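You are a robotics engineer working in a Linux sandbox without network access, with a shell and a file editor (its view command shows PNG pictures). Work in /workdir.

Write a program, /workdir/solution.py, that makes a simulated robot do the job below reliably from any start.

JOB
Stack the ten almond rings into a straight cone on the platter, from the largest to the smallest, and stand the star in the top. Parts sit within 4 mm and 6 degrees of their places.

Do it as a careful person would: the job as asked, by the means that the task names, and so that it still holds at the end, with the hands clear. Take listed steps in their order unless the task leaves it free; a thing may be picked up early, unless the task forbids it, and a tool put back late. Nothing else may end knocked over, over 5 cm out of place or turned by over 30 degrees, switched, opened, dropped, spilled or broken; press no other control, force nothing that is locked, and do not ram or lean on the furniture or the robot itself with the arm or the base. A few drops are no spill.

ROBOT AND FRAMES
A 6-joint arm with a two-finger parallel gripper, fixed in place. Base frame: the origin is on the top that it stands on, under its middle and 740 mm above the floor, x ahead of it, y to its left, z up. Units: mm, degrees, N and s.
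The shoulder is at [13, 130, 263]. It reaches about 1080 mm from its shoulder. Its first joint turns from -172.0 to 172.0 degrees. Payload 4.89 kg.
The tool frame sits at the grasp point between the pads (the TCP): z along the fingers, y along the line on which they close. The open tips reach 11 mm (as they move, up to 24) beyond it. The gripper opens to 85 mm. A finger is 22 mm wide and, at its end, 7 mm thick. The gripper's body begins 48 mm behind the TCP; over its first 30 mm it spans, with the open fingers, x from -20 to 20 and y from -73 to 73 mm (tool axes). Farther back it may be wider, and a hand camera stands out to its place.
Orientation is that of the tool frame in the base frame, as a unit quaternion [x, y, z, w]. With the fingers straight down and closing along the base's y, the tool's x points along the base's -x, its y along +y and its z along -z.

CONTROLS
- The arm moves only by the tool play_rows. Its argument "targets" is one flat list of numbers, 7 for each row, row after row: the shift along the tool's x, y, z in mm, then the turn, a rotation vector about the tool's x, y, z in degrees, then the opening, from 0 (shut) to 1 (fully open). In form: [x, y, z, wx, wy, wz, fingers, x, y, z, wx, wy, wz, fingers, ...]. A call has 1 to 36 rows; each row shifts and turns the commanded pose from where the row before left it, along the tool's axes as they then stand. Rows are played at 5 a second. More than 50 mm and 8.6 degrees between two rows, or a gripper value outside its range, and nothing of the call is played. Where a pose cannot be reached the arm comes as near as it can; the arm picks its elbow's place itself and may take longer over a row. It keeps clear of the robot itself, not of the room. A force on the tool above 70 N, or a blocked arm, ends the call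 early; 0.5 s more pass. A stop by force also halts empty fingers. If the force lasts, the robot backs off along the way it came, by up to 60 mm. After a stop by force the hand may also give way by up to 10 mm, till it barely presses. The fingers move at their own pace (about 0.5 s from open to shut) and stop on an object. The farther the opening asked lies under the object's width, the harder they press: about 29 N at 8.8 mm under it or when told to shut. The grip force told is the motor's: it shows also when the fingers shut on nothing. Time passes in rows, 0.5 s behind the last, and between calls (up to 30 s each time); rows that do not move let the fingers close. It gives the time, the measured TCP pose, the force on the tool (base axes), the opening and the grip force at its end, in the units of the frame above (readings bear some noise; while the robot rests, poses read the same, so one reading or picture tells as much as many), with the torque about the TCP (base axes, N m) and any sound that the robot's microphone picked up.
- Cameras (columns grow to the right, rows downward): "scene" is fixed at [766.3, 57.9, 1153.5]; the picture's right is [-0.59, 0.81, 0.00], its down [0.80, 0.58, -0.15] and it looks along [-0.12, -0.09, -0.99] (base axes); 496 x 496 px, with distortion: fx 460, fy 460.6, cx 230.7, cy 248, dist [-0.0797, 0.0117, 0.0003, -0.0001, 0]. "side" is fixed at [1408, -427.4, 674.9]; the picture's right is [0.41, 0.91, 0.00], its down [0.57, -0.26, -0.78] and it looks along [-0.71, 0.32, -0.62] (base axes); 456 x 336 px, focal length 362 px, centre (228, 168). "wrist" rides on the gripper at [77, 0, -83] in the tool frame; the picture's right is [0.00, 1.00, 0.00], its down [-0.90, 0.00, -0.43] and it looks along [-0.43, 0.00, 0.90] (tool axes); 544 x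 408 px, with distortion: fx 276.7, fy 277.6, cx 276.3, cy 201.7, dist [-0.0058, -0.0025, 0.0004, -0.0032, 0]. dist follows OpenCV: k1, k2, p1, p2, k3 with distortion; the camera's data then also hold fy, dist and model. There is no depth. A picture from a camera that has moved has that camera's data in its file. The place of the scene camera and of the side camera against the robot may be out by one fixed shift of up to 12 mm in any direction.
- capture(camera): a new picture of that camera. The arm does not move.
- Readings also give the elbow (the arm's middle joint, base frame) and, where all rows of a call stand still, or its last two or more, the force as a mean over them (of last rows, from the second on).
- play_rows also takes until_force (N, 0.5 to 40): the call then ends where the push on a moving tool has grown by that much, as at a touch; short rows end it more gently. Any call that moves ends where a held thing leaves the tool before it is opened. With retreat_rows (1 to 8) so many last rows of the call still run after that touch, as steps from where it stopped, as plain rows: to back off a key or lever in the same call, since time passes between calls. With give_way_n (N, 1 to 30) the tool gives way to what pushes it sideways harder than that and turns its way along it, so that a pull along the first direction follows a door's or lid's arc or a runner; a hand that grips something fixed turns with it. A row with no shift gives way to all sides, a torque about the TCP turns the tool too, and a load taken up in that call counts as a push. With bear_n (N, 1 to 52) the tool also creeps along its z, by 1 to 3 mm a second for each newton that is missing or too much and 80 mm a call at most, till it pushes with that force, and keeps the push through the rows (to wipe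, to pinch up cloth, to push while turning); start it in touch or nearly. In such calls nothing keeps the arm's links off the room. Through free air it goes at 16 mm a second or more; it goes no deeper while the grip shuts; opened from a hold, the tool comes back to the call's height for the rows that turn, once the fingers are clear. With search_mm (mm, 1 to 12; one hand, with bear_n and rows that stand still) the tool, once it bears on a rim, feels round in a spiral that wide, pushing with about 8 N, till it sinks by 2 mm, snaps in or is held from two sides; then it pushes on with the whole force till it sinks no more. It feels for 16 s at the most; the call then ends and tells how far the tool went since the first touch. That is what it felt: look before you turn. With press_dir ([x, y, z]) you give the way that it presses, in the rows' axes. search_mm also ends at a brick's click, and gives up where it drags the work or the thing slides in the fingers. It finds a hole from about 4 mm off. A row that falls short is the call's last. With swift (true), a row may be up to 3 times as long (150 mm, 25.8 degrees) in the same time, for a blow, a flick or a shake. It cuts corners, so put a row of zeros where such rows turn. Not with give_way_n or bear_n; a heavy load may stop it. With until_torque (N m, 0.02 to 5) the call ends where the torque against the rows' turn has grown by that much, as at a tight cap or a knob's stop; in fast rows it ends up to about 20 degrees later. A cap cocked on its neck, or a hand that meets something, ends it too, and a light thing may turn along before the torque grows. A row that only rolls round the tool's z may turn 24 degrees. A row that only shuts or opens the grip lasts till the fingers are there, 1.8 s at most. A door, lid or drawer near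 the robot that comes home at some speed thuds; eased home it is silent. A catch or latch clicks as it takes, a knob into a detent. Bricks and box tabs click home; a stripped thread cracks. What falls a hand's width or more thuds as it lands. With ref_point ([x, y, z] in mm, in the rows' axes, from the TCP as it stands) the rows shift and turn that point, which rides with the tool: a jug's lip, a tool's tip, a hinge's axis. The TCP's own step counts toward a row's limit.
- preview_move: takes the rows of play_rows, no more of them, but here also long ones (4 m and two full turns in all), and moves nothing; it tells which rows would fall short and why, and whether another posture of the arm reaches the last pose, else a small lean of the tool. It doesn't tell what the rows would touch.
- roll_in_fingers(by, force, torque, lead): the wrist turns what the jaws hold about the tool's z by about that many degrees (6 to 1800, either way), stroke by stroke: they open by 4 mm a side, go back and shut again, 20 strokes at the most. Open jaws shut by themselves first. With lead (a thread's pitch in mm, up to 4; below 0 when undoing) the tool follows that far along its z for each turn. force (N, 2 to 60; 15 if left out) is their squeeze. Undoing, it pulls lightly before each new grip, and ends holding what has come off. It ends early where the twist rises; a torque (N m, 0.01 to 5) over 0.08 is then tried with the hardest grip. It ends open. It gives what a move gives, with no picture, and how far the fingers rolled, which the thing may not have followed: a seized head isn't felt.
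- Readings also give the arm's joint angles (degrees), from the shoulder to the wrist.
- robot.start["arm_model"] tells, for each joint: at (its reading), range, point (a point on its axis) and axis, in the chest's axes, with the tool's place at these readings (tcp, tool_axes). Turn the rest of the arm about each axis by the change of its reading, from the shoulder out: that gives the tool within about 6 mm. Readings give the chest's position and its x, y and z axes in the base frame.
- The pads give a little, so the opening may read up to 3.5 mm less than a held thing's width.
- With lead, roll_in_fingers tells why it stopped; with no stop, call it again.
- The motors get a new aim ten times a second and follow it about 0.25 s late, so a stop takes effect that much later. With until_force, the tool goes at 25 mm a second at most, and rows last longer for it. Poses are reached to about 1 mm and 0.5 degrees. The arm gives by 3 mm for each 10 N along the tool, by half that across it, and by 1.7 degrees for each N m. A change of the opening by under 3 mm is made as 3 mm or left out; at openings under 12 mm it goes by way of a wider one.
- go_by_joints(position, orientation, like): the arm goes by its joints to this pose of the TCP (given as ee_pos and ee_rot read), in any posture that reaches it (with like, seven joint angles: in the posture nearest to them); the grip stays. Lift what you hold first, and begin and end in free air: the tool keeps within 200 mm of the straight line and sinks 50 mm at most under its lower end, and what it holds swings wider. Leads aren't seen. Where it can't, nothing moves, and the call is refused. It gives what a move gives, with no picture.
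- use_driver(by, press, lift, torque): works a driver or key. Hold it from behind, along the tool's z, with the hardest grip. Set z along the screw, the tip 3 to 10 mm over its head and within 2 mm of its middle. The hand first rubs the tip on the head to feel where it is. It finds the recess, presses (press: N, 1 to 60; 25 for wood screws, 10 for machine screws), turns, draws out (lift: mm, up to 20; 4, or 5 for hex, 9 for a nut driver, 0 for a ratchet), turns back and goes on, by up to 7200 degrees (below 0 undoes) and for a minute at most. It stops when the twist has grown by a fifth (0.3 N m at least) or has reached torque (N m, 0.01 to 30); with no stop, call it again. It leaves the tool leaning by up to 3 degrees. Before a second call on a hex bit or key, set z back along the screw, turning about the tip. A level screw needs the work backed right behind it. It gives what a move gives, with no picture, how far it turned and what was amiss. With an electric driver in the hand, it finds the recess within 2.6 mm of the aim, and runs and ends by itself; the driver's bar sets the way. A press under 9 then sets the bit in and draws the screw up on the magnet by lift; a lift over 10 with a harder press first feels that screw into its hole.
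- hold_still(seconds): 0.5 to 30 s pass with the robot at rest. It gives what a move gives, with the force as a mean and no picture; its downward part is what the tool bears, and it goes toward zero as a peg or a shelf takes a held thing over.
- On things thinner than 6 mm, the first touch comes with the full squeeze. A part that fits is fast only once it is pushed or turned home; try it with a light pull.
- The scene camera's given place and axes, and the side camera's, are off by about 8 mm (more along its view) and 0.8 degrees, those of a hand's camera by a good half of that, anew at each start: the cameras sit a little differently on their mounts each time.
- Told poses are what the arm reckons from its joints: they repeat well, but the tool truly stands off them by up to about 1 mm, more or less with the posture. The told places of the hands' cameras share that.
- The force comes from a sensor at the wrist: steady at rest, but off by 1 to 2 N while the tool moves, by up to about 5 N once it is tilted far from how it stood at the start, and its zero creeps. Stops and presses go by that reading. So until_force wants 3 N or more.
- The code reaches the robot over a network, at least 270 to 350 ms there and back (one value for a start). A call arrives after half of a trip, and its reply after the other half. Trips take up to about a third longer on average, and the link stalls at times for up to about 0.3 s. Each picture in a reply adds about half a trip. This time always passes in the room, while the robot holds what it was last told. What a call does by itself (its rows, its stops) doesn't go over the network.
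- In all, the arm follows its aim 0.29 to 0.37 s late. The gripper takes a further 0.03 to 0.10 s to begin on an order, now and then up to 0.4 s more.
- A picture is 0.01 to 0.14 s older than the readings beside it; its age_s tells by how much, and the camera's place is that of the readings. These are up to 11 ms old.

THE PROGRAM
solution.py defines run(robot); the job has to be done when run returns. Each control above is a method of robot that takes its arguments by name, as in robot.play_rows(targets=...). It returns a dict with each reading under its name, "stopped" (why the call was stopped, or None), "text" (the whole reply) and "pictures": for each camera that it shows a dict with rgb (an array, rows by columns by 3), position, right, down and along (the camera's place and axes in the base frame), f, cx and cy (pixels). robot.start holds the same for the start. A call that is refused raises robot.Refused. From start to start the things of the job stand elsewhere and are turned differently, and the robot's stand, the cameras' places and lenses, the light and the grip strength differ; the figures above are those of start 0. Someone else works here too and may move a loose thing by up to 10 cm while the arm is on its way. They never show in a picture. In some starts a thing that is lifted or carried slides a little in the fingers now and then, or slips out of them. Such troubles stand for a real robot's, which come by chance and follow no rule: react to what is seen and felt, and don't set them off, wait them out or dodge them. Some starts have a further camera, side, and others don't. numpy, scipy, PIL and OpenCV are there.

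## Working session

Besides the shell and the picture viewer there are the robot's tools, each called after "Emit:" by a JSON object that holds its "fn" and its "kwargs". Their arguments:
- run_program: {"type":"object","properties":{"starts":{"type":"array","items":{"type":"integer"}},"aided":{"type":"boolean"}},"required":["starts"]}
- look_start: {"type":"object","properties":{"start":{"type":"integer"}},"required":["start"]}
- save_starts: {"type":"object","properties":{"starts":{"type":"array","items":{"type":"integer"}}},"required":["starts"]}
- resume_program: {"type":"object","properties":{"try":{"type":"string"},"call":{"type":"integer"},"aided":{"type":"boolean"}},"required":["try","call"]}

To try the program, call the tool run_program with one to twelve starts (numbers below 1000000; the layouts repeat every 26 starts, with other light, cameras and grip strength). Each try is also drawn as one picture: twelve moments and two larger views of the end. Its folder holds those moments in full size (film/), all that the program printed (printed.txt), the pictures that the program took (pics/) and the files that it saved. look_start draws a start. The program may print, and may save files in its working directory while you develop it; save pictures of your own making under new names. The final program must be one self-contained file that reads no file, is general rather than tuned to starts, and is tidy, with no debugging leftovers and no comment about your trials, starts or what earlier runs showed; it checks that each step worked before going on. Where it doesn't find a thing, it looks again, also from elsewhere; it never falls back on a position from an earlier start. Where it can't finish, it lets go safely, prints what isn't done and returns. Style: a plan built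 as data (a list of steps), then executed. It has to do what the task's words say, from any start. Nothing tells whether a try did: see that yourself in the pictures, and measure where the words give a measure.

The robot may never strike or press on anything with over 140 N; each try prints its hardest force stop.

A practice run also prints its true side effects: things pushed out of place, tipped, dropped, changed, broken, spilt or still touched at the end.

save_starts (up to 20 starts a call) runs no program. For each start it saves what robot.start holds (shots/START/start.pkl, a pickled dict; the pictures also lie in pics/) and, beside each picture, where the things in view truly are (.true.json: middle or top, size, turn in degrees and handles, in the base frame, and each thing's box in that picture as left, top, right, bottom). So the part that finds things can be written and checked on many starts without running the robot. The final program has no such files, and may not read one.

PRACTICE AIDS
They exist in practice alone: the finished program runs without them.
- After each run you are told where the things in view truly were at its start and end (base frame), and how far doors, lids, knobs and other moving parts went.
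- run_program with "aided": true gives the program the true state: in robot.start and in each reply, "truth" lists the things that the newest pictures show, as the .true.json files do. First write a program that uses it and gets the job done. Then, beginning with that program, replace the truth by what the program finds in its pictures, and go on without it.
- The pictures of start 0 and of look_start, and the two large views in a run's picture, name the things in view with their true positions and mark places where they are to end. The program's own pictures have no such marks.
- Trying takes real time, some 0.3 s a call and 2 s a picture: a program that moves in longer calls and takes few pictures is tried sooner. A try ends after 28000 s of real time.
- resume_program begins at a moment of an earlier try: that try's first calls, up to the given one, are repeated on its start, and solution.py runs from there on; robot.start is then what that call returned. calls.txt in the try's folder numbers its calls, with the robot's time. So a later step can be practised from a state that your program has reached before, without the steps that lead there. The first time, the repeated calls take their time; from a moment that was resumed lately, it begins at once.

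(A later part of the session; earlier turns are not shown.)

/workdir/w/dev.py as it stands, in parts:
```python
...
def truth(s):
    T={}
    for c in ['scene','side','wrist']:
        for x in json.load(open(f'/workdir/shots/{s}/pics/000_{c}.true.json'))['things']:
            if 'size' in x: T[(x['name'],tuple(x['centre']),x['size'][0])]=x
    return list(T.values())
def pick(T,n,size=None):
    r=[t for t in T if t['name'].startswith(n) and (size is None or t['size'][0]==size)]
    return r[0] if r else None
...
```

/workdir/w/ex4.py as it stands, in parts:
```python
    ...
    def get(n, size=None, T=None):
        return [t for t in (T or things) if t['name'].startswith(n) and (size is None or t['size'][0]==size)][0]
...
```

```bash
cd /workdir; ls; ls w w/parts runs; wc -l w/parts/*; cat w/parts/00_head.py w/parts/10_view.py
```

```text
pics
runs
shots
solution.py
start0
w
runs:
003_start0
003_start2
004_start0
004_start2
005_start0
006_start0
006_start2
006_start3
006_start5
007_start0
007_start2
007_start7

w:
base.py
dev.py
ex1.py
ex2.py
ex3.py
ex4.py
kin.py
m1.png
m2.png
mont.py
parts
probe.py
probe2.py
t1.py
t2.py
t3.py
t4.py

w/parts:
00_head.py
10_view.py
20_find.py
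  104 w/parts/00_head.py
  144 w/parts/10_view.py
  235 w/parts/20_find.py
  483 total
"""Stack ten almond rings into a cone on the platter and stand the star in its top.

The fixed cameras give a rough map.  The hand camera, calibrated on the platter's red band,
measures each part just before it is gripped, in the fingers, and after it is set down.
Lengths are in mm, angles in degrees, and places in the robot's base frame.
"""
import itertools
from collections import namedtuple

import cv2
import numpy as np
from scipy.ndimage import gaussian_filter1d
from scipy.optimize import least_squares
from scipy.spatial.transform import Rotation

# The parts.
DIAMETERS = list(range(142, 51, -10))
WALL, RING_HEIGHT = 15.0, 13.0
SHEET_TOP = 4.0
PLATTER_RADIUS, PLATTER_FLOOR, PLATTER_RIM = 95.0, 8.0, 15.0
BAND_RADIUS, BAND_HEIGHT = 89.3, 12.4
CARD_WIDTH, CARD_DEPTH, CARD_HEIGHT = 420.0, 193.0, 265.0
CARD_FRONT, CARD_BACK = -90.0, 90.0
PEG_RADIUS, PEG_LENGTH, COLLAR_RADIUS, COLLAR_TOP = 9.5, 12.0, 17.0, 20.0
STAR_MIDDLE, STAR_RADIUS, STAR_NOTCH, STAR_THICKNESS = 44.0, 22.0, 9.5, 6.0

UP = np.array([0.0, 0.0, 1.0])

Pose = namedtuple("Pose", "p R")


class Trouble(Exception):
    """A step did not go as it should."""


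# ---------------------------------------------------------------- geometry

def unit(v):
    return v / np.linalg.norm(v, axis=-1, keepdims=True)


def turn(axis, degrees):
    return Rotation.from_rotvec(np.radians(degrees) * np.asarray(axis, float)).as_matrix()


def heading(degrees):
    a = np.radians(degrees)
    return np.stack([np.cos(a), np.sin(a), np.zeros_like(a)], -1)


def bearing(v):
    return float(np.degrees(np.arctan2(v[1], v[0])))


def angle_between(a, b):
    return float(np.degrees(np.arctan2(np.linalg.norm(np.cross(a, b)), a @ b)))


def swing(a, b):
    """The shortest turn that takes direction a to direction b."""
    axis = np.cross(a, b)
    size = np.linalg.norm(axis)
    return np.eye(3) if size < 1e-9 else turn(axis / size, angle_between(a, b))


def apart(a, b):
    """Horizontal distance."""
    return float(np.hypot(a[0] - b[0], a[1] - b[1]))


def at_height(p, z):
    return np.array([p[0], p[1], z], float)


def compose(a, b):
    return Pose(a.p + a.R @ b.p, a.R @ b.R)


def inverse(a):
    return Pose(-a.R.T @ a.p, a.R.T)


def shifted(pose, by):
    return Pose(pose.p + by, pose.R)


def nudged(pose, by):
    """The pose shifted by by[:3] and turned by the rotation vector by[3:] (base axes)."""
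    return Pose(pose.p + by[:3], turn(by[3:], 1) @ pose.R)


def hand_axes(yaw, pitch=0.0):
    """Fingers down with the camera behind them as seen along yaw; pitch leans them towards it."""
    return turn(UP, yaw) @ np.diag([-1.0, 1.0, -1.0]) @ turn([0, 1, 0], pitch)


def tip_reach(opening):
    """How far the fingertips stand beyond the TCP at this opening."""
    return np.sqrt(57.15 ** 2 - (opening / 2 - 5.7) ** 2) - 33.0


def box_corners(xs, ys, zs):
    return np.array(list(itertools.product(xs, ys, zs)), float)


# ---------------------------------------------------------------- pictures

class View:
    """A picture, its camera, and colour ratios that do not change with light and shade."""

    def __init__(self, picture):
        self.lens = picture
        self.rgb = cv2.GaussianBlur(np.asarray(picture["rgb"], np.float32), (0, 0), 0.7)
        logs = np.log(self.rgb + 6.0)
        self.warm = logs[..., 0] - logs[..., 2]
        self.red = logs[..., 0] - logs[..., 1]
        self.light = logs.mean(-1)
        axes = np.array([picture["right"], picture["down"], picture["along"]], float).T
        self.told = Pose(np.array(picture["position"], float), Rotation.from_matrix(axes).as_matrix())
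        self.pose = self.told
        self.hand = None
        self.clear = np.ones(self.warm.shape, np.float32)

    def correct(self, fix):
        """Apply the hand camera's mounting error: a shift and a turn in its own axes."""
        self.pose = compose(self.told, Pose(fix[:3], turn(fix[3:], 1)))

    def mask_hand(self, hand, opening):
        """Leave out the part of a hand camera's picture that the fingers fill."""
        self.hand = hand
        half, tip = opening / 2, tip_reach(opening)
        for side in (-1, 1):
            pad = box_corners((-12, 12), (side * (half - 1.5), side * (half + 9)), (tip + 1.5, tip - 40))
            back = box_corners((-12, 12), (side * (half + 17),), (tip - 18, tip - 40))
            knuckle = box_corners((-19, 19), (side * (half - 1.5), side * (half + 26)), (tip - 38,))
            root = box_corners((-21, 21), (0, side * 76), (-66,))
            for part in (np.vstack([pad, back]), np.vstack([knuckle, root])):
                pixels = self.project(hand.p + part @ hand.R.T)
                cv2.fillConvexPoly(self.clear, cv2.convexHull(np.round(pixels).astype(np.int32)), 0.0)

    def project(self, points):
        local = (points - self.pose.p) @ self.pose.R
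        depth = np.maximum(local[..., 2], 1e-3)
        x, y = np.clip(local[..., 0] / depth, -3, 3), np.clip(local[..., 1] / depth, -3, 3)
        k1, k2, p1, p2, k3 = self.lens.get("dist", np.zeros(5))
        r2 = np.minimum(x * x + y * y, 2.0)
        radial = 1 + r2 * (k1 + r2 * (k2 + r2 * k3))
        u = x * radial + 2 * p1 * x * y + p2 * (r2 + 2 * x * x)
        v = y * radial + 2 * p2 * x * y + p1 * (r2 + 2 * y * y)
        f = self.lens["f"]
        return np.stack([f * u + self.lens["cx"], self.lens.get("fy", f) * v + self.lens["cy"]], -1)

    def on_plane(self, pixels, z):
        """Where the rays through these pixels meet the level plane at height z."""
        f = self.lens["f"]
        matrix = np.array([[f, 0, self.lens["cx"]], [0, self.lens.get("fy", f), self.lens["cy"]], [0, 0, 1]])
        pixels = np.asarray(pixels, float).reshape(-1, 1, 2)
        flat = cv2.undistortPoints(pixels, matrix, np.array(self.lens.get("dist", np.zeros(5)), float))[:, 0]
        rays = np.column_stack([flat, np.ones(len(flat))]) @ self.pose.R.T
        return self.pose.p + rays * ((z - self.pose.p[2]) / np.minimum(rays[:, 2], -1e-3))[:, None]

    def sample(self, image, pixels):
        grid = np.ascontiguousarray(pixels.reshape((-1, 1, 2) if pixels.ndim == 2 else pixels.shape), np.float32)
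        values = cv2.remap(image, grid, None, cv2.INTER_LINEAR, borderMode=cv2.BORDER_CONSTANT)
        return values.reshape(pixels.shape[:-1] + image.shape[2:])

    def sees(self, pixels):
        return self.sample(self.clear, pixels) > 0.99

    def pixels_per_mm(self, point):
        return self.lens["f"] / max((point - self.pose.p) @ self.pose.R[:, 2], 1.0)


class Plan:
    """A picture redrawn as seen from straight above, on a square grid at height z."""

    def __init__(self, view, middle, reach, z, step):
        ticks = np.arange(-reach, reach + step / 2, step)
        x, y = np.meshgrid(middle[0] + ticks, middle[1] + ticks)
        self.points = np.stack([x, y, np.full_like(x, z)], -1)
        self.view, self.step = view, step
        self.pixels = view.project(self.points)
        self.seen = view.sees(self.pixels).astype(np.float32)

    def circle_means(self, image, radius, width, sectors):
        """For each cell, the image's mean on each sector of a circle round it (NaN if unseen)."""
        size = int((radius + width) / self.step) + 2
        x, y = np.meshgrid(*[np.arange(-size, size + 1) * self.step] * 2)
        band = np.clip((width / 2 - abs(np.hypot(x, y) - radius)) / self.step + 0.5, 0, 1)
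        sector = np.floor(np.arctan2(y, x) / (2 * np.pi) * sectors) % sectors
        values = self.view.sample(image, self.pixels) * self.seen
        means = []
        for k in range(sectors):
            kernel = (band * (sector == k)).astype(np.float32)
            kernel /= kernel.sum()
            total, share = (cv2.filter2D(m, -1, kernel, borderType=cv2.BORDER_CONSTANT) for m in (values, self.seen))
            means.append(np.where(share > 0.6, total / np.maximum(share, 0.6), np.nan))
        return np.array(means)

    def peaks(self, score, least, spacing):
        """The score's local maxima above least, as (score, place), best first."""
        score = score.astype(np.float32)
        size = 2 * int(spacing / self.step) + 1
        top = (score >= cv2.dilate(score, np.ones((size, size), np.uint8))) & (score > least)
        return sorted(zip(score[top].tolist(), self.points[top]), key=lambda peak: -peak[0])


Trace = namedtuple("Trace", "view index pixels normals tried")


def trace(view, image, points, along, inward, reach, least, ridge=0.0):
    """Look across a model's outline, up to reach mm, for a rise of the image towards its inside.

    With ridge (a width in mm) it looks for a bright line instead.
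    """
    pixels = view.project(points)
    tangents = view.project(points + 0.5 * along) - pixels
    normals = unit(tangents[:, ::-1] * [1, -1] + 1e-9)
    normals *= np.sign(((view.project(points + 0.5 * inward) - pixels) * normals).sum(1))[:, None]
    scale = view.pixels_per_mm(points.mean(0))
    span = max(reach * scale, 1.5)
    blur = max(ridge * scale / 3, 0.8)
    steps = np.arange(-span - 3 * blur, span + 3 * blur + 0.25, 0.5)
    lines = pixels[:, None] + steps[:, None] * normals[:, None]
    profile = view.sample(image, lines)
    if ridge:
        response = (gaussian_filter1d(profile, 2 * blur, mode="nearest")
                    - gaussian_filter1d(profile, 5 * blur, mode="nearest"))
    else:
        response = gaussian_filter1d(profile, 2 * blur, order=1, mode="nearest") * 7 * blur
    best = np.argmax(response * (abs(steps) <= span) * (1 - 0.4 * (steps / span) ** 2), 1).clip(1, len(steps) - 2)
    rows = np.arange(len(points))
    before, peak, after = (response[rows, best + k] for k in (-1, 0, 1))
    offset = steps[best] + 0.25 * ((before - after) / np.minimum(before - 2 * peak + after, -1e-6)).clip(-2, 2)
    tried = view.sees(lines)[:, abs(steps) <= span + 1].all(1)
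    found = np.flatnonzero(tried & (peak > least) & (abs(offset) < span))
    return Trace(view, found, (pixels + offset[:, None] * normals)[found], normals[found], int(tried.sum()))


def misses(found, points):
    """By how many pixels the model's points miss the traced outline."""
    return ((found.view.project(points[found.index]) - found.pixels) * found.normals).sum(1)


def softened(errors, scale=0.7):
    """Residuals whose squares make a Cauchy loss, so that stray edges count for little."""
    return np.sign(errors) * scale * np.sqrt(np.log1p((errors / scale) ** 2))
```

```bash
cd /workdir; cat w/parts/20_find.py; cat w/dev.py; cat w/kin.py; cat w/base.py; cat w/t4.py; cat w/mont.py
```

```text
# ---------------------------------------------------------------- finding the parts

Fit = namedtuple("Fit", "pose support seen")

ROUND = heading(np.arange(0, 360, 4.0))
ROUND_ALONG = np.cross(UP, ROUND)


def fit_outline(views, outline, guess, slack, reaches):
    """Move a pose till a model's outline lies on the edges in the views.

    outline(view, pose) gives groups of (image, points, along, inward, least, ridge) in the
    model's axes.  slack tells how far the pose may be off the guess, in each of the six ways.
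    The support is the share of the visible outline that lies on an edge in the end.
    """
    slack = np.asarray(slack, float)
    free = slack > 0
    change = np.zeros(6)

    def pose_at(values):
        change[free] = values
        return nudged(guess, change)

    def errors(pose):
        return np.concatenate([misses(found, pose.p + points @ pose.R.T) for found, points in traces] + [[]])

    values, pose, traces = change[free], guess, []
    for reach in reaches:
        traces = [(trace(view, image, pose.p + points @ pose.R.T, along @ pose.R.T, inward @ pose.R.T,
                         reach, least, ridge), points)
                  for view in views for image, points, along, inward, least, ridge in outline(view, pose)
                  if len(points)]
        if sum(len(found.index) for found, _ in traces) < 12:
            return Fit(guess, 0.0, 0.0)
        scale = max(0.7, 0.25 * reach)
        values = least_squares(lambda v: np.concatenate([softened(errors(pose_at(v)), scale), v / slack[free]]),
                               values, max_nfev=12).x
        pose = pose_at(values)
    tried = sum(found.tried for found, _ in traces)
    return Fit(pose, float((abs(errors(pose)) < 1.3).sum() / tried), tried / sum(len(points) for _, points in traces))


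def sector_score(contrast, enough, least_seen):
    """Mean of the sectors' contrasts, each capped at enough, as a share of that."""
    seen = np.isfinite(contrast)
    total = np.clip(np.nan_to_num(contrast), -enough, enough).sum(0) / enough
    return total / np.maximum(seen.sum(0), least_seen * len(contrast))


def band_outline(view, _pose=None):
    return [(view.red, BAND_RADIUS * ROUND + BAND_HEIGHT * UP, ROUND_ALONG, -ROUND, 0.04, 5.0)]


def find_platter(view, middle, reach):
    """The platter's pose by its red band with white inside it, or None."""
    plan = Plan(view, middle, reach + PLATTER_RADIUS + 20, BAND_HEIGHT, 3.0)
    band, inside, outside = (plan.circle_means(view.red, BAND_RADIUS + k, 6, 12) for k in (0, -10, 11))
    for _, place in plan.peaks(sector_score(band - np.maximum(inside, outside), 0.12, 0.6), 0.5, 40)[:3]:
        guess = Pose(at_height(place, 0), np.eye(3))
        fit = fit_outline([view], band_outline, guess, (20, 20, 0, 0, 0, 0), (8, 5, 4))
        if fit.support > 0.6:
            return fit.pose
    return None


def calibrate(views, platter):
    """The hand camera's mounting error, the platter's pose, and each view's misfit in pixels."""
    (_, band, along, inward, least, ridge), = band_outline(views[0])
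    slack = np.array([8, 8, 8, 1, 1, 1, 50, 50, 1])

    def errors(values):
        for view in views:
            view.correct(values[:6])
        return [misses(found, platter.p + values[6:] + band) for found in traces]

    values = np.zeros(9)
    for reach in (22, 14, 8, 4, 3):
        traces = [trace(view, view.red, platter.p + values[6:] + band, along, inward, reach, least, ridge)
                  for view in views]
        values = least_squares(lambda v: np.concatenate([softened(np.concatenate(errors(v)), reach / 4), v / slack]),
                               values).x
        errors(values)
    misfits = [np.median(abs(e)) if len(e) > 0.6 * max(found.tried, 30) else np.inf
               for e, found in zip(errors(values), traces)]
    return values[:6], shifted(platter, values[6:]), np.array(misfits)


def card_border():
    """Points round the instruction card's leaning face, the border's direction and the way in."""
    corners = np.array([[-0.5, CARD_FRONT, 0], [0.5, CARD_FRONT, 0], [0.5, CARD_BACK, 1], [-0.5, CARD_BACK, 1]])
    corners *= [CARD_WIDTH, 1, CARD_HEIGHT]
    sides = np.roll(corners, -1, 0) - corners
    shares = np.linspace(0.06, 0.94, 10)
    points = (corners[:, None] + shares[:, None] * sides[:, None]).reshape(-1, 3)
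    return points, np.repeat(unit(sides), 10, 0), np.repeat(unit(np.roll(sides, -1, 0)), 10, 0)


def find_card(views, platter):
    """The pose of the white card that stands near the platter and faces it, or None."""
    points, along, inward = card_border()
    paper = {view: view.light - 1.5 * view.warm for view in views}
    best = (0.0, None)
    for yaw in np.arange(0, 360, 4.0):
        axes = turn(UP, yaw)
        middles = platter.p + box_corners(np.arange(-180, 181, 12), np.arange(170, 450, 12), (0,)) @ axes.T
        total, count = 0.0, 0.0
        for view in views:
            inner, outer = (view.project(middles[:, None] + (points + k * inward)[::2] @ axes.T) for k in (8, -9))
            seen = view.sees(inner) & view.sees(outer)
            contrast = view.sample(paper[view], inner) - view.sample(paper[view], outer)
            total, count = total + (np.clip(contrast / 0.3, -1, 1) * seen).sum(1), count + seen.sum(1)
        score = total / np.maximum(count, 12 * len(views))
        if score.max() > best[0]:
            best = (score.max(), Pose(middles[score.argmax()], axes))
    if best[0] < 0.4:
        return None
    return fit_outline(views, lambda view, _: [(paper[view], points, along, inward, 0.1, 0)],
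                       best[1], (20, 20, 0, 0, 0, 5), (16, 10, 6)).pose


def ring_outline(diameter, hole_only=False):
    """A ring's outer and inner silhouette, which depend on where it is seen from."""
    tube = (diameter - WALL) / 2 * ROUND - 1.3 * UP

    def outline(view, pose):
        sight = pose.R.T @ (view.pose.p - pose.p) - tube
        out = unit(sight[:, 2:] * ROUND - (sight * ROUND).sum(1)[:, None] * UP) * np.sign(sight[:, 2:])
        hole = (view.warm, tube - 8.0 * out, ROUND_ALONG, out, 0.13, 0)
        rim = (view.warm, tube + (6.9 + 2.6 * out[:, 2:] ** 2) * out, ROUND_ALONG, -out, 0.13, 0)
        return [hole] if hole_only else [hole, rim]
    return outline


def ring_candidates(view, middle, reach, diameters, z, least=0.45):
    """Places where a ring's colour forms a circle, as (score, diameter, place), best first."""
    plan = Plan(view, middle, reach + max(diameters) / 2 + 20, z, 2.5)
    sizes = {diameter + k for diameter in diameters for k in (-30, 0, 30)}
    means = {size: plan.circle_means(view.warm, (size - WALL) / 2, 6, 8) for size in sizes}
    found = []
    for diameter in diameters:
        contrast = means[diameter] - np.maximum(means[diameter - 30], means[diameter + 30])
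        found += [(score, diameter, place) for score, place in plan.peaks(sector_score(contrast, 0.4, 0.7), least, 15)
                  if apart(place, middle) < reach]
    return sorted(found, key=lambda candidate: -candidate[0])


def topper_parts():
    """The topper as convex parts (corner lists) with their colours; its z runs from peg to star."""
    circle = heading(np.arange(0, 360, 10.0))
    parts = [("red", np.vstack([circle * radius + low * UP, circle * radius + high * UP]))
             for radius, low, high in ((PEG_RADIUS, 0, PEG_LENGTH), (COLLAR_RADIUS, PEG_LENGTH, COLLAR_TOP))]
    rim = heading(90 + 36.0 * np.arange(10))[:, [0, 2, 1]] * np.tile([STAR_RADIUS, STAR_NOTCH], 5)[:, None]
    half = np.array([0, STAR_THICKNESS / 2, 0])
    for k in range(0, 10, 2):
        kite = np.array([rim[k - 1], rim[k], rim[k + 1], -0.2 * rim[k]]) + STAR_MIDDLE * UP
        parts.append(("gold", np.vstack([kite + half, kite - half])))
    return parts


def topper_outline(view, pose):
    """The topper's silhouette: the edges of each part's hull that no other part covers."""
    parts = topper_parts()
    pixels = [view.project(pose.p + corners @ pose.R.T).astype(np.float32) for _, corners in parts]
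    hulls = [cv2.convexHull(flat, returnPoints=False).ravel() for flat in pixels]
    groups = {"red": [], "gold": []}
    for k, (colour, corners) in enumerate(parts):
        for a, b in zip(corners[hulls[k]], corners[np.roll(hulls[k], -1)]):
            count = max(1, int(np.linalg.norm(b - a) / 2))
            groups[colour] += [(k, *(a + (b - a) * (i + 0.5) / count), *unit(b - a), *unit(corners.mean(0) - (a + b) / 2))
                               for i in range(count)]
    outline = []
    for colour, image, least in (("red", view.red, 0.15), ("gold", view.warm - view.red, 0.2)):
        rows = np.array(groups[colour])
        flat = view.project(pose.p + rows[:, 1:4] @ pose.R.T)
        open_air = np.ones(len(rows), bool)
        for k, hull in enumerate(hulls):
            corners = pixels[k][hull]
            edges = unit(np.roll(corners, -1, 0) - corners + 1e-6)
            offsets = flat[:, None] - corners
            depth = (edges[:, 0] * offsets[..., 1] - edges[:, 1] * offsets[..., 0]).min(1)
            open_air &= (rows[:, 0] == k) | (depth < -1.0)
        rows = rows[open_air]
        outline.append((image, rows[:, 1:4], rows[:, 4:7], rows[:, 7:], least, 0))
    return outline


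def topper_blobs(view):
    """The pixel middles (red, gold or None) of solid red patches, the largest first."""
    usable = (view.clear > 0) & (view.rgb[..., 0] > 35)
    yellow = view.warm - view.red
    red = usable & (view.red - yellow > 0.33) & (view.red > np.median(view.red) + 0.22)
    gold = usable & (yellow > np.median(yellow) + 0.55)
    count, labels, stats, middles = cv2.connectedComponentsWithStats(red.astype(np.uint8))
    blobs = []
    for k in range(1, count):
        scale = view.pixels_per_mm(view.on_plane(middles[k], PEG_LENGTH)[0])
        width, area = stats[k, 2:4].max() / scale, stats[k, 4] / scale ** 2
        if not (100 < area < 4000 and width < 85 and area > 0.15 * width ** 2):
            continue
        rows, columns = np.nonzero(gold)
        near = np.hypot(columns - middles[k][0], rows - middles[k][1]) < 60 * scale
        star = np.array([columns[near].mean(), rows[near].mean()]) if near.sum() > 25 * scale ** 2 else None
        blobs.append((area, middles[k], star))
    return [blob[1:] for blob in sorted(blobs, key=lambda blob: -blob[0])]


def crossing(views, pixels):
    """The point nearest to the rays through one pixel of each view."""
    rays = [unit(view.on_plane(pixel, 0)[0] - view.pose.p) for view, pixel in zip(views, pixels)]
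    across = [np.eye(3) - np.outer(ray, ray) for ray in rays]
    return np.linalg.solve(sum(across), sum(a @ view.pose.p for a, view in zip(across, views)))


def fit_topper(views, near):
    """The topper's pose, standing or lying, from two or more close views of it."""
    sightings = []
    for view in views:
        blobs = topper_blobs(view)
        if blobs:
            sightings.append((view, *min(blobs, key=lambda blob: np.linalg.norm(blob[0] - view.project(near)))))
    if len(sightings) < 2:
        return Fit(None, 0.0, 0.0)
    seen_by, reds, golds = zip(*sightings)
    collar = crossing(seen_by, reds)
    axes = [UP]
    if all(gold is not None for gold in golds):
        axes.append(unit(crossing(seen_by, golds) - collar))
    fits = []
    for axis, roll in itertools.product(axes, range(0, 180, 30)):
        guess = Pose(collar - (PEG_LENGTH + 2) * axis, swing(UP, axis) @ turn(UP, roll))
        fits.append(fit_outline(views, topper_outline, guess, (8, 8, 8, 25, 25, 25), (8, 5, 3)))
    best = max(fits, key=lambda fit: fit.support)
    return fit_outline(views, topper_outline, best.pose, (8, 8, 8, 25, 25, 25), (3, 2, 1.5))

import sys,glob,pickle,json,os,time
sys.path.insert(0,'/workdir/w')
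from mont import *
PIXEL_MIDDLE=0.0
for f in sorted(glob.glob('/workdir/w/parts/*.py')): exec(compile(open(f).read(),f,'exec'))
np.set_printoptions(precision=2,suppress=True,linewidth=170)
def truth(s):
    T={}
    for c in ['scene','side','wrist']:
        for x in json.load(open(f'/workdir/shots/{s}/pics/000_{c}.true.json'))['things']:
            if 'size' in x: T[(x['name'],tuple(x['centre']),x['size'][0])]=x
    return list(T.values())
def pick(T,n,size=None):
    r=[t for t in T if t['name'].startswith(n) and (size is None or t['size'][0]==size)]
    return r[0] if r else None
STARTS=sorted(int(os.path.basename(os.path.dirname(f))) for f in glob.glob('/workdir/shots/*/start.pkl'))
def load_views(path):
    L=pickle.load(open(path,'rb')); V={}
    A=heading(np.arange(0,360,4.)); Tn=heading(np.arange(0,360,4.)+90)
    for tag,pic,p,q,o,_ in L['pics']:
        v=View(pic); v.mask_hand(Pose(np.array(p),Rotation.from_quat(q).as_matrix()),o); V.setdefault(tag,[]).append(v)
    c=pick(L['things'],'red')['centre']; x=np.array([0,0,0,0,0,0,c[0],c[1],12.4])
    for reach in (12,8,4,3,3):
        tr=[trace(v,v.red,x[6:9]+89.3*A,Tn,-A,reach,0.05,ridge=5) for v in V['platter']]
        def res(x):
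            for v in V['platter']: v.correct(x[:6])
            return np.concatenate([softened(misses(t,x[6:9]+89.3*A)) for t in tr])
        x=least_squares(res,x).x
    for vs in V.values():
        for v in vs: v.correct(x[:6])
    return L,V,x
def zoom(v,c,r,pts=(),size=480):
    u=v.project(np.array(c,float)); k=size/(2*r*v.pixels_per_mm(np.array(c,float))); M=np.array([[k,0,size/2-k*u[0]],[0,k,size/2-k*u[1]]])
    I=cv2.warpAffine(np.ascontiguousarray(v.lens['rgb'][:,:,::-1]),M,(size,size),flags=cv2.INTER_CUBIC)
    for px,col in pts:
        for q in px: cv2.circle(I,tuple(int(a*16) for a in (M@[q[0],q[1],1])),16,col,-1,cv2.LINE_AA,4)
    return I
import numpy as np
from scipy.spatial.transform import Rotation as Rot
UP=np.array([0,0,1.])
def ik(p,R):
    W=p-242.1*R[:,2]; v=W-[60,0,263]; r=np.hypot(v[0],v[1])
    if r<135: return None
    q1=np.arctan2(v[1],v[0])-np.arcsin(134/r)
    er=np.array([np.cos(q1),np.sin(q1),0]); el=np.array([-er[1],er[0],0])
    d=np.cross(R[:,2],el); d/=np.linalg.norm(d)
    q6=np.degrees(np.arccos(R[:,2]@el))
    W1=W-100*d-127*el; u=W1-[60,0,263]; a,b=u@er,u[2]; L=np.hypot(a,b)
    c=(L*L-425**2-392**2)/(2*425*392)
    if abs(c)>1: return None
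    q4=np.arccos(c); q2=np.arctan2(a,b)-np.arctan2(392*np.sin(q4),425+392*np.cos(q4))
    phi=np.arctan2(-d[2],d@er)
    x=-R[:,0]; q7=-np.degrees(np.arctan2(np.cross(d,x)@-R[:,2],d@x))
    E=np.array([60,0,263])+425*(np.sin(q2)*er+np.cos(q2)*UP)
    return dict(q=np.array([np.degrees(q1),np.degrees(q2),np.degrees(q4),np.degrees(q2+q4-phi),q6,q7]),er=er,el=el,d=d,W=W,W1=W1,E=E)
import numpy as np, cv2, math, time, json, pickle
from scipy.spatial.transform import Rotation as Rot

def down(yaw):
    """fingers down; yaw 0: camera on the -x side, looking to +x"""
    return Rot.from_euler('z', yaw, degrees=True).as_matrix() @ np.diag([-1., 1., -1.])

class Arm:
    def __init__(s, robot):
        s.r = robot; s.last = robot.start; s.grip = min(1.0, robot.start['opening']/85.)
    @property
    def p(s): return np.array(s.last['ee_pos'], float)
    @property
    def R(s): return Rot.from_quat(s.last['ee_rot']).as_matrix()
    def rows(s, way, step=45., turn=8.):
        p, R, g = s.p, s.R, s.grip
        out = []
        for (p1, R1, g1) in way:
            p1 = p if p1 is None else np.array(p1, float); R1 = R if R1 is None else R1; g1 = g if g1 is None else g1
            w = Rot.from_matrix(R.T @ R1).as_rotvec(degrees=True)
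            n = max(1, int(np.ceil(np.linalg.norm(p1-p)/step)), int(np.ceil(np.linalg.norm(w)/turn)))
            d = (p1-p)/n; dR = Rot.from_rotvec(w/n, degrees=True).as_matrix()
            for i in range(n):
                out.append([*(R.T @ d), *(w/n), g1]); R = R @ dR
            p, g = p1, g1
        return out, g
    def go(s, *way, step=45., turn=8., **kw):
        rows, g = s.rows(way, step, turn)
        for i in range(0, len(rows), 36):
            s.last = s.r.play_rows(targets=[float(v) for r in rows[i:i+36] for v in r], **kw)
            s.grip = rows[i:i+36][-1][6]
            if s.last['stopped']: break
        return s.last
exec(open('/workdir/w/dev.py').read())
import warnings
for s in STARTS:
    d=pickle.load(open(f'/workdir/shots/{s}/start.pkl','rb')); T=truth(s); out=[str(s)]
    pl=np.array(pick(T,'red')['centre']); t0=time.time()
    V={c:View(p) for c,p in d['pictures'].items()}
    for c in ('scene','side'):
        f=find_platter(V[c],[600,0],550); out.append(c[:2]+':'+('-' if f is None else '%.0f'%apart(f.p,pl)))
    t1=time.time()
    f=find_card([V['scene']],Pose(at_height(pl,0),np.eye(3))); L=pick(T,'lea')
    if f is None: out.append('card -')
    elif L: out.append('card %s %.0f'%(np.round(f.R.T@(f.p-at_height(L['centre'],0)))[:2],(bearing(f.R[:,0])-L['yaw']+180)%360-180))
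    else: out.append('card ?%s'%np.round(f.R.T@(f.p-pl))[:2])
    t2=time.time()
    C=ring_candidates(V['scene'],pl,600,DIAMETERS,10); t3=time.time()
    r=[]
    for D in DIAMETERS:
        c=[x for x in C if x[1]==D]; t=pick(T,'alm',D)
        r.append('-' if not c else ('%.0f'%(c[0][0]*10) if t and apart(c[0][2],t['centre'])<40 else 'X%.0f'%(c[0][0]*10)))
    st=pick(T,'star')['centre']
    b=[int(apart(V['scene'].on_plane(x[0],15)[0],st)) for x in topper_blobs(V['scene'])]
    print(' '.join(out),'|',' '.join(r),'|',b,'%.1f %.1f %.1f'%(t1-t0,t2-t1,t3-t2) if s<2 else '')
import cv2, numpy as np, sys, os
def mont(files, out, cols, scale=1.0, labels=None):
    ims=[cv2.imread(f) if isinstance(f,str) else f for f in files]
    ims=[cv2.resize(i,None,fx=scale,fy=scale,interpolation=cv2.INTER_CUBIC if scale>1 else cv2.INTER_AREA) for i in ims]
    h=max(i.shape[0] for i in ims); w=max(i.shape[1] for i in ims)
    rows=(len(ims)+cols-1)//cols
    M=np.zeros((rows*h,cols*w,3),np.uint8)
    for k,i in enumerate(ims):
        i=i.copy()
        if labels: cv2.putText(i,str(labels[k]),(5,20),cv2.FONT_HERSHEY_SIMPLEX,0.6,(0,255,255),2)
        M[(k//cols)*h:(k//cols)*h+i.shape[0],(k%cols)*w:(k%cols)*w+i.shape[1]]=i
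    cv2.imwrite(out,M)
def scatter(pts, title, size=420):
    """pts: list of (x,y,bgr)"""
    I=np.full((size,size,3),255,np.uint8); x=np.array([p[0] for p in pts]); y=np.array([p[1] for p in pts])
    x0,x1,y0,y1=x.min(),x.max(),y.min(),y.max()
    f=lambda a,b:(int(40+(a-x0)/(x1-x0+1e-9)*(size-55)),int(size-25-(b-y0)/(y1-y0+1e-9)*(size-50)))
    for t in np.linspace(0,1,6):
        a=x0+t*(x1-x0); b=y0+t*(y1-y0)
        cv2.line(I,f(a,y0),f(a,y1),(225,225,225)); cv2.line(I,f(x0,b),f(x1,b),(225,225,225))
        cv2.putText(I,'%.4g'%round(a,1),(f(a,y0)[0]-14,size-8),0,.35,(0,0,0)); cv2.putText(I,'%.4g'%round(b,1),(0,f(x0,b)[1]+3),0,.35,(0,0,0))
    for a,b,c in pts: cv2.circle(I,f(a,b),2,c,-1)
    cv2.putText(I,title,(60,15),0,.5,(0,0,0)); return I
```

View /workdir/start0/pics/000_scene.png

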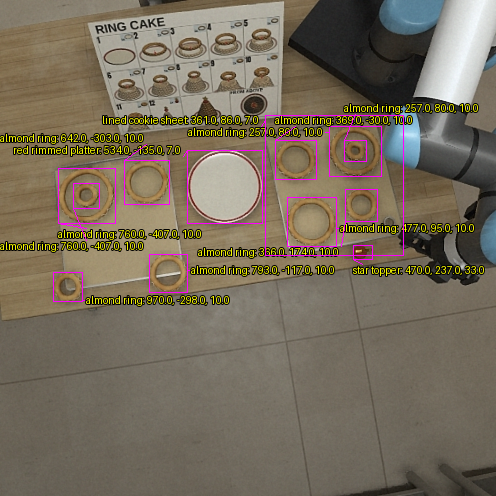

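View /workdir/start0/pics/000_side.png

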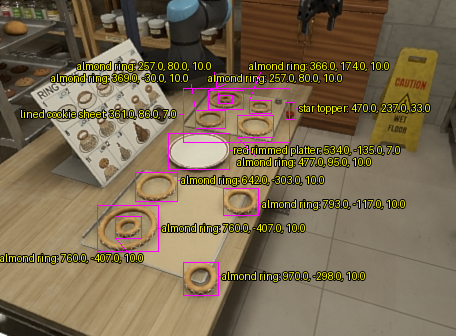

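```bash
cd /workdir; cat w/ex4.py; cat > w/t5.py <<'E'
exec(open('/workdir/w/dev.py').read())
for t in truth(0): print({k:v for k,v in t.items() if k not in('box',)})
for s in range(26):
    T=truth(s); pl=np.array(pick(T,'red')['centre']); L=pick(T,'lea'); st=pick(T,'star')
    d=pickle.load(open(f'/workdir/shots/{s}/start.pkl','rb'))
    sh=[t for t in T if 'sheet' in t['name']]
    print(s,'pl',pl[:2].round(),'card',L and (np.round(L['centre'][:2]),round(L['yaw'])),'sheets',[(np.round(t['centre'][:2]),round(t['yaw'])) for t in sh],'star',np.round(st['centre']),st.get('tilt'), list(d['pictures']))
E
python3 w/t5.py | sed 's/array//g'
```

```text
def run(robot):
    A = Arm(robot)
    things = robot.start['truth']
    log = {'things':things, 'pics':[], 'probe':[]}
    def get(n, size=None, T=None):
        return [t for t in (T or things) if t['name'].startswith(n) and (size is None or t['size'][0]==size)][0]
    def snap(tag):
        r = robot.capture(camera='wrist'); log['pics'].append((tag, r['pictures']['wrist'], A.last['ee_pos'], A.last['ee_rot'], A.last['opening'], r.get('truth')))
    def look(tag, target, yaw, dist, pitch=0, off=(0,0,0)):
        R = down(yaw) @ Rot.from_euler('y', pitch, degrees=True).as_matrix()
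        cam = np.array(target) + off - dist*(R @ np.array([-.43,0,.9]))
        p = cam - R @ np.array([77,0,-83.])
        A.go((p, R, None)); snap(tag)
    pl = np.array(get('red')['centre'])
    A.go(([A.p[0],A.p[1],350],None,None),([pl[0],pl[1],350],down(0),0)); A.go((None,None,0)); 
    out=['shut %s %s'%(A.last['opening'],A.last['grasp_force'])]
    A.go((None,None,1))
    for yaw,dist,pitch,off in [(0,300,0,(0,0,0)),(0,250,20,(0,40,0)),(60,250,0,(0,0,0)),(120,330,10,(0,0,0)),(140,250,20,(0,-20,0)),(60,400,25,(60,60,0)),(0,400,0,(0,100,0)),(-60,330,10,(0,0,0)),(-130,300,25,(0,0,0)),(-60,220,15,(0,0,0))]:
        look('platter', pl, yaw, dist, pitch, off)
    c = np.array(get('alm',122)['centre'])
    for yaw,dist,pitch in [(0,250,25),(0,200,0),(60,200,-15),(120,200,10),(-60,220,-20)]:
        look('ring122', c, yaw, dist, pitch)
    st = np.array(get('star')['centre'])
    A.go(([A.p[0],A.p[1],200],down(0),None),([st[0],st[1],200],None,None))
    for yaw,dist,pitch in [(0,170,25),(0,160,0),(60,170,-20),(120,160,10),(30,180,-28),(-45,170,-20)]:
        look('star', st, yaw, dist, pitch)
    g = c + [0,-(61-7.5),0]
    A.go(([A.p[0],A.p[1],200],down(0),27/85),([g[0],g[1],200],None,None),([g[0],g[1],60],None,None))
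    A.go(([g[0],g[1],30],down(0),None), step=10)
    for seq in ([18,14,11],[18,13,10],[18,12,10.5],[12.5,11.5,11,12],[11.3],[12.5]):
        for w in seq:
            A.go((None,None,w/85)); out.append('%s:%s/%s'%(w,A.last['opening'],A.last['grasp_force']))
            if A.last['grasp_force']>16: break
        A.go((None,None,27/85)); out.append('|')
    print(' '.join(out))
    A.go(([g[0],g[1],300],down(0),None),([450,100,300],None,None))
    if round(robot.start['ee_pos'][0])==484:
        rng = np.random.default_rng(0)
        p0,R0 = A.p,A.R
        for i in range(500):
            b = rng.uniform(-10,70); rad = rng.uniform(140,300)
            p1 = np.array([60+rad*np.cos(np.radians(b)),rad*np.sin(np.radians(b)),rng.choice([25,25,60,120,200])])
            R1 = down(b-30+rng.uniform(-150,150))@Rot.from_euler('y',rng.uniform(-35,35),degrees=True).as_matrix()
            pm = np.array([60+420*np.cos(np.radians(b)),420*np.sin(np.radians(b)),p1[2]+60])
            w = Rot.from_matrix(R0.T@R1).as_rotvec(degrees=True)
            rows = [*(R0.T@(pm-p0)),*w,.3, *(R1.T@(p1-pm)),0,0,0,.3]
            try: t = robot.preview_move(targets=[float(x) for x in rows])['text']
            except robot.Refused as e: t = 'refused %s'%e
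            log['probe'].append((pm,p1,R1,t))
    pickle.dump(log, open('log.pkl','wb'))
{'name': 'red rimmed platter', 'centre': [534.0, -135.0, 7.0], 'size': [190.0, 190.0, 15.0], 'yaw': 142.0, 'tilt': 0, 'foot_top_z': [0.0, 15.0]}
{'name': 'almond ring', 'centre': [760.0, -407.0, 10.0], 'size': [142.0, 142.0, 13.0], 'yaw': 135.0, 'tilt': 0, 'foot_top_z': [4.0, 17.0]}
{'name': 'almond ring', 'centre': [257.0, 80.0, 10.0], 'size': [132.0, 132.0, 13.0], 'yaw': 174.0, 'tilt': 0, 'foot_top_z': [4.0, 17.0]}
{'name': 'almond ring', 'centre': [477.0, 95.0, 10.0], 'size': [122.0, 122.0, 13.0], 'yaw': -149.0, 'tilt': 0, 'foot_top_z': [4.0, 17.0]}
{'name': 'almond ring', 'centre': [642.0, -303.0, 10.0], 'size': [112.0, 112.0, 13.0], 'yaw': -114.0, 'tilt': 0, 'foot_top_z': [4.0, 17.0]}
{'name': 'almond ring', 'centre': [369.0, -30.0, 10.0], 'size': [102.0, 102.0, 13.0], 'yaw': -75.0, 'tilt': 0, 'foot_top_z': [4.0, 17.0]}
{'name': 'almond ring', 'centre': [793.0, -117.0, 10.0], 'size': [92.0, 92.0, 13.0], 'yaw': 167.0, 'tilt': 0, 'foot_top_z': [4.0, 17.0]}
{'name': 'almond ring', 'centre': [366.0, 174.0, 10.0], 'size': [82.0, 82.0, 13.0], 'yaw': -1.0, 'tilt': 0, 'foot_top_z': [4.0, 17.0]}
{'name': 'almond ring', 'centre': [970.0, -298.0, 10.0], 'size': [72.0, 72.0, 13.0], 'yaw': 92.0, 'tilt': 5, 'foot_top_z': [0.0, 20.0]}
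{'name': 'almond ring', 'centre': [760.0, -407.0, 10.0], 'size': [62.0, 62.0, 13.0], 'yaw': 71.0, 'tilt': 0, 'foot_top_z': [4.0, 17.0]}
{'name': 'almond ring', 'centre': [257.0, 80.0, 10.0], 'size': [52.0, 52.0, 13.0], 'yaw': 110.0, 'tilt': 0, 'foot_top_z': [4.0, 17.0]}
{'name': 'star topper', 'centre': [470.0, 237.0, 33.0], 'size': [42.0, 34.0, 66.0], 'yaw': 132.0, 'tilt': 0, 'foot_top_z': [0.0, 66.0]}
{'name': 'lined cookie sheet', 'centre': [361.0, 86.0, 7.0], 'size': [300.0, 320.0, 14.0], 'yaw': 137.0, 'tilt': 0, 'foot_top_z': [0.0, 14.0]}
0 pl [ 534. -135.] card None sheets [(([361.,  86.]), 137)] star [470. 237.  33.] 0 ['scene', 'wrist', 'side']
1 pl [647. -32.] card (([ 438., -187.]), 134) sheets [(([481., 191.]), 135)] star [383. 413.  13.] 107 ['scene', 'wrist', 'side']
2 pl [544.   2.] card (([ 345., -186.]), 142) sheets [] star [281. 447.  13.] 107 ['scene', 'wrist', 'side']
3 pl [526.  -8.] card (([ 384., -222.]), 136) sheets [(([360., 217.]), 138), (([ 764., -163.]), 135)] star [390. 453.  33.] 0 ['scene', 'wrist', 'side']
4 pl [ 402. -374.] card (([ 164., -356.]), 87) sheets [(([472., -95.]), 95)] star [587.  58.  37.] 0 ['scene', 'wrist', 'side']
5 pl [ 506. -103.] card (([ 318., -292.]), 134) sheets [] star [422. 278.  33.] 0 ['scene', 'wrist', 'side']
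6 pl [506. -32.] card None sheets [(([316., 168.]), 134)] star [259. 421.  13.] 107 ['scene', 'wrist', 'side']
7 pl [506. -32.] card (([ 325., -212.]), 135) sheets [(([342., 193.]), 135)] star [296. 376.  33.] 0 ['scene', 'wrist', 'side']
8 pl [ 576. -103.] card (([ 386., -293.]), 135) sheets [(([391., 103.]), 138), (([ 799., -269.]), 135)] star [428. 349.  33.] 0 ['scene', 'wrist', 'side']
9 pl [605. -11.] card (([468., 220.]), 43) sheets [(([820., 159.]), 44)] star [989. 221.  33.] 0 ['scene', 'wrist', 'side']
10 pl [571. -32.] card (([ 373., -165.]), 134) sheets [(([ 804., -198.]), 135)] star [356. 441.  13.] 107 ['scene', 'wrist', 'side']
11 pl [ 541. -138.] card None sheets [(([373.,  83.]), 131)] star [344. 358.  13.] 107 ['scene', 'wrist', 'side']
12 pl [599.  -3.] card None sheets [(([ 438., -233.]), 45)] star [1105.  190.   19.] 83 ['scene', 'wrist', 'side']
13 pl [549. -62.] card None sheets [(([367., 168.]), 129)] star [393. 336.  37.] 0 ['scene', 'wrist', 'side']
14 pl [506. -32.] card (([ 325., -208.]), 140) sheets [(([ 728., -198.]), 135), (([339., 191.]), 135)] star [346. 426.  33.] 0 ['scene', 'wrist', 'side']
15 pl [ 540. -121.] card None sheets [(([394., 128.]), 135)] star [438. 338.  33.] 0 ['scene', 'wrist', 'side']
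16 pl [ 561. -123.] card None sheets [(([371.,  92.]), 131)] star [334. 277.  33.] 0 ['scene', 'wrist', 'side']
17 pl [647. -32.] card (([ 416., -174.]), 138) sheets [(([483., 202.]), 128)] star [514. 402.  37.] 0 ['scene', 'wrist', 'side']
18 pl [498. -27.] card None sheets [(([330., 197.]), 136)] star [333. 367.  37.] 0 ['scene', 'wrist', 'side']
19 pl [597. -85.] card None sheets [(([402., 135.]), 135)] star [337. 277.  37.] 0 ['scene', 'wrist', 'side']
20 pl [490. -42.] card None sheets [(([338., 201.]), 136)] star [278. 354.  37.] 0 ['scene', 'wrist', 'side']
21 pl [576. -32.] card (([ 431., -219.]), 134) sheets [] star [328. 431.  13.] 107 ['scene', 'wrist', 'side']
22 pl [468. -48.] card None sheets [] star [311. 345.  37.] 0 ['scene', 'wrist', 'side']
23 pl [556. -35.] card (([ 372., -210.]), 134) sheets [] star [388. 352.  37.] 0 ['scene', 'wrist', 'side']
24 pl [679.  -1.] card None sheets [(([464., 190.]), 127)] star [560. 352.  33.] 0 ['scene', 'wrist', 'side']
25 pl [528. -65.] card None sheets [(([351., 149.]), 139)] star [347. 319.  37.] 0 ['scene', 'wrist', 'side']
```

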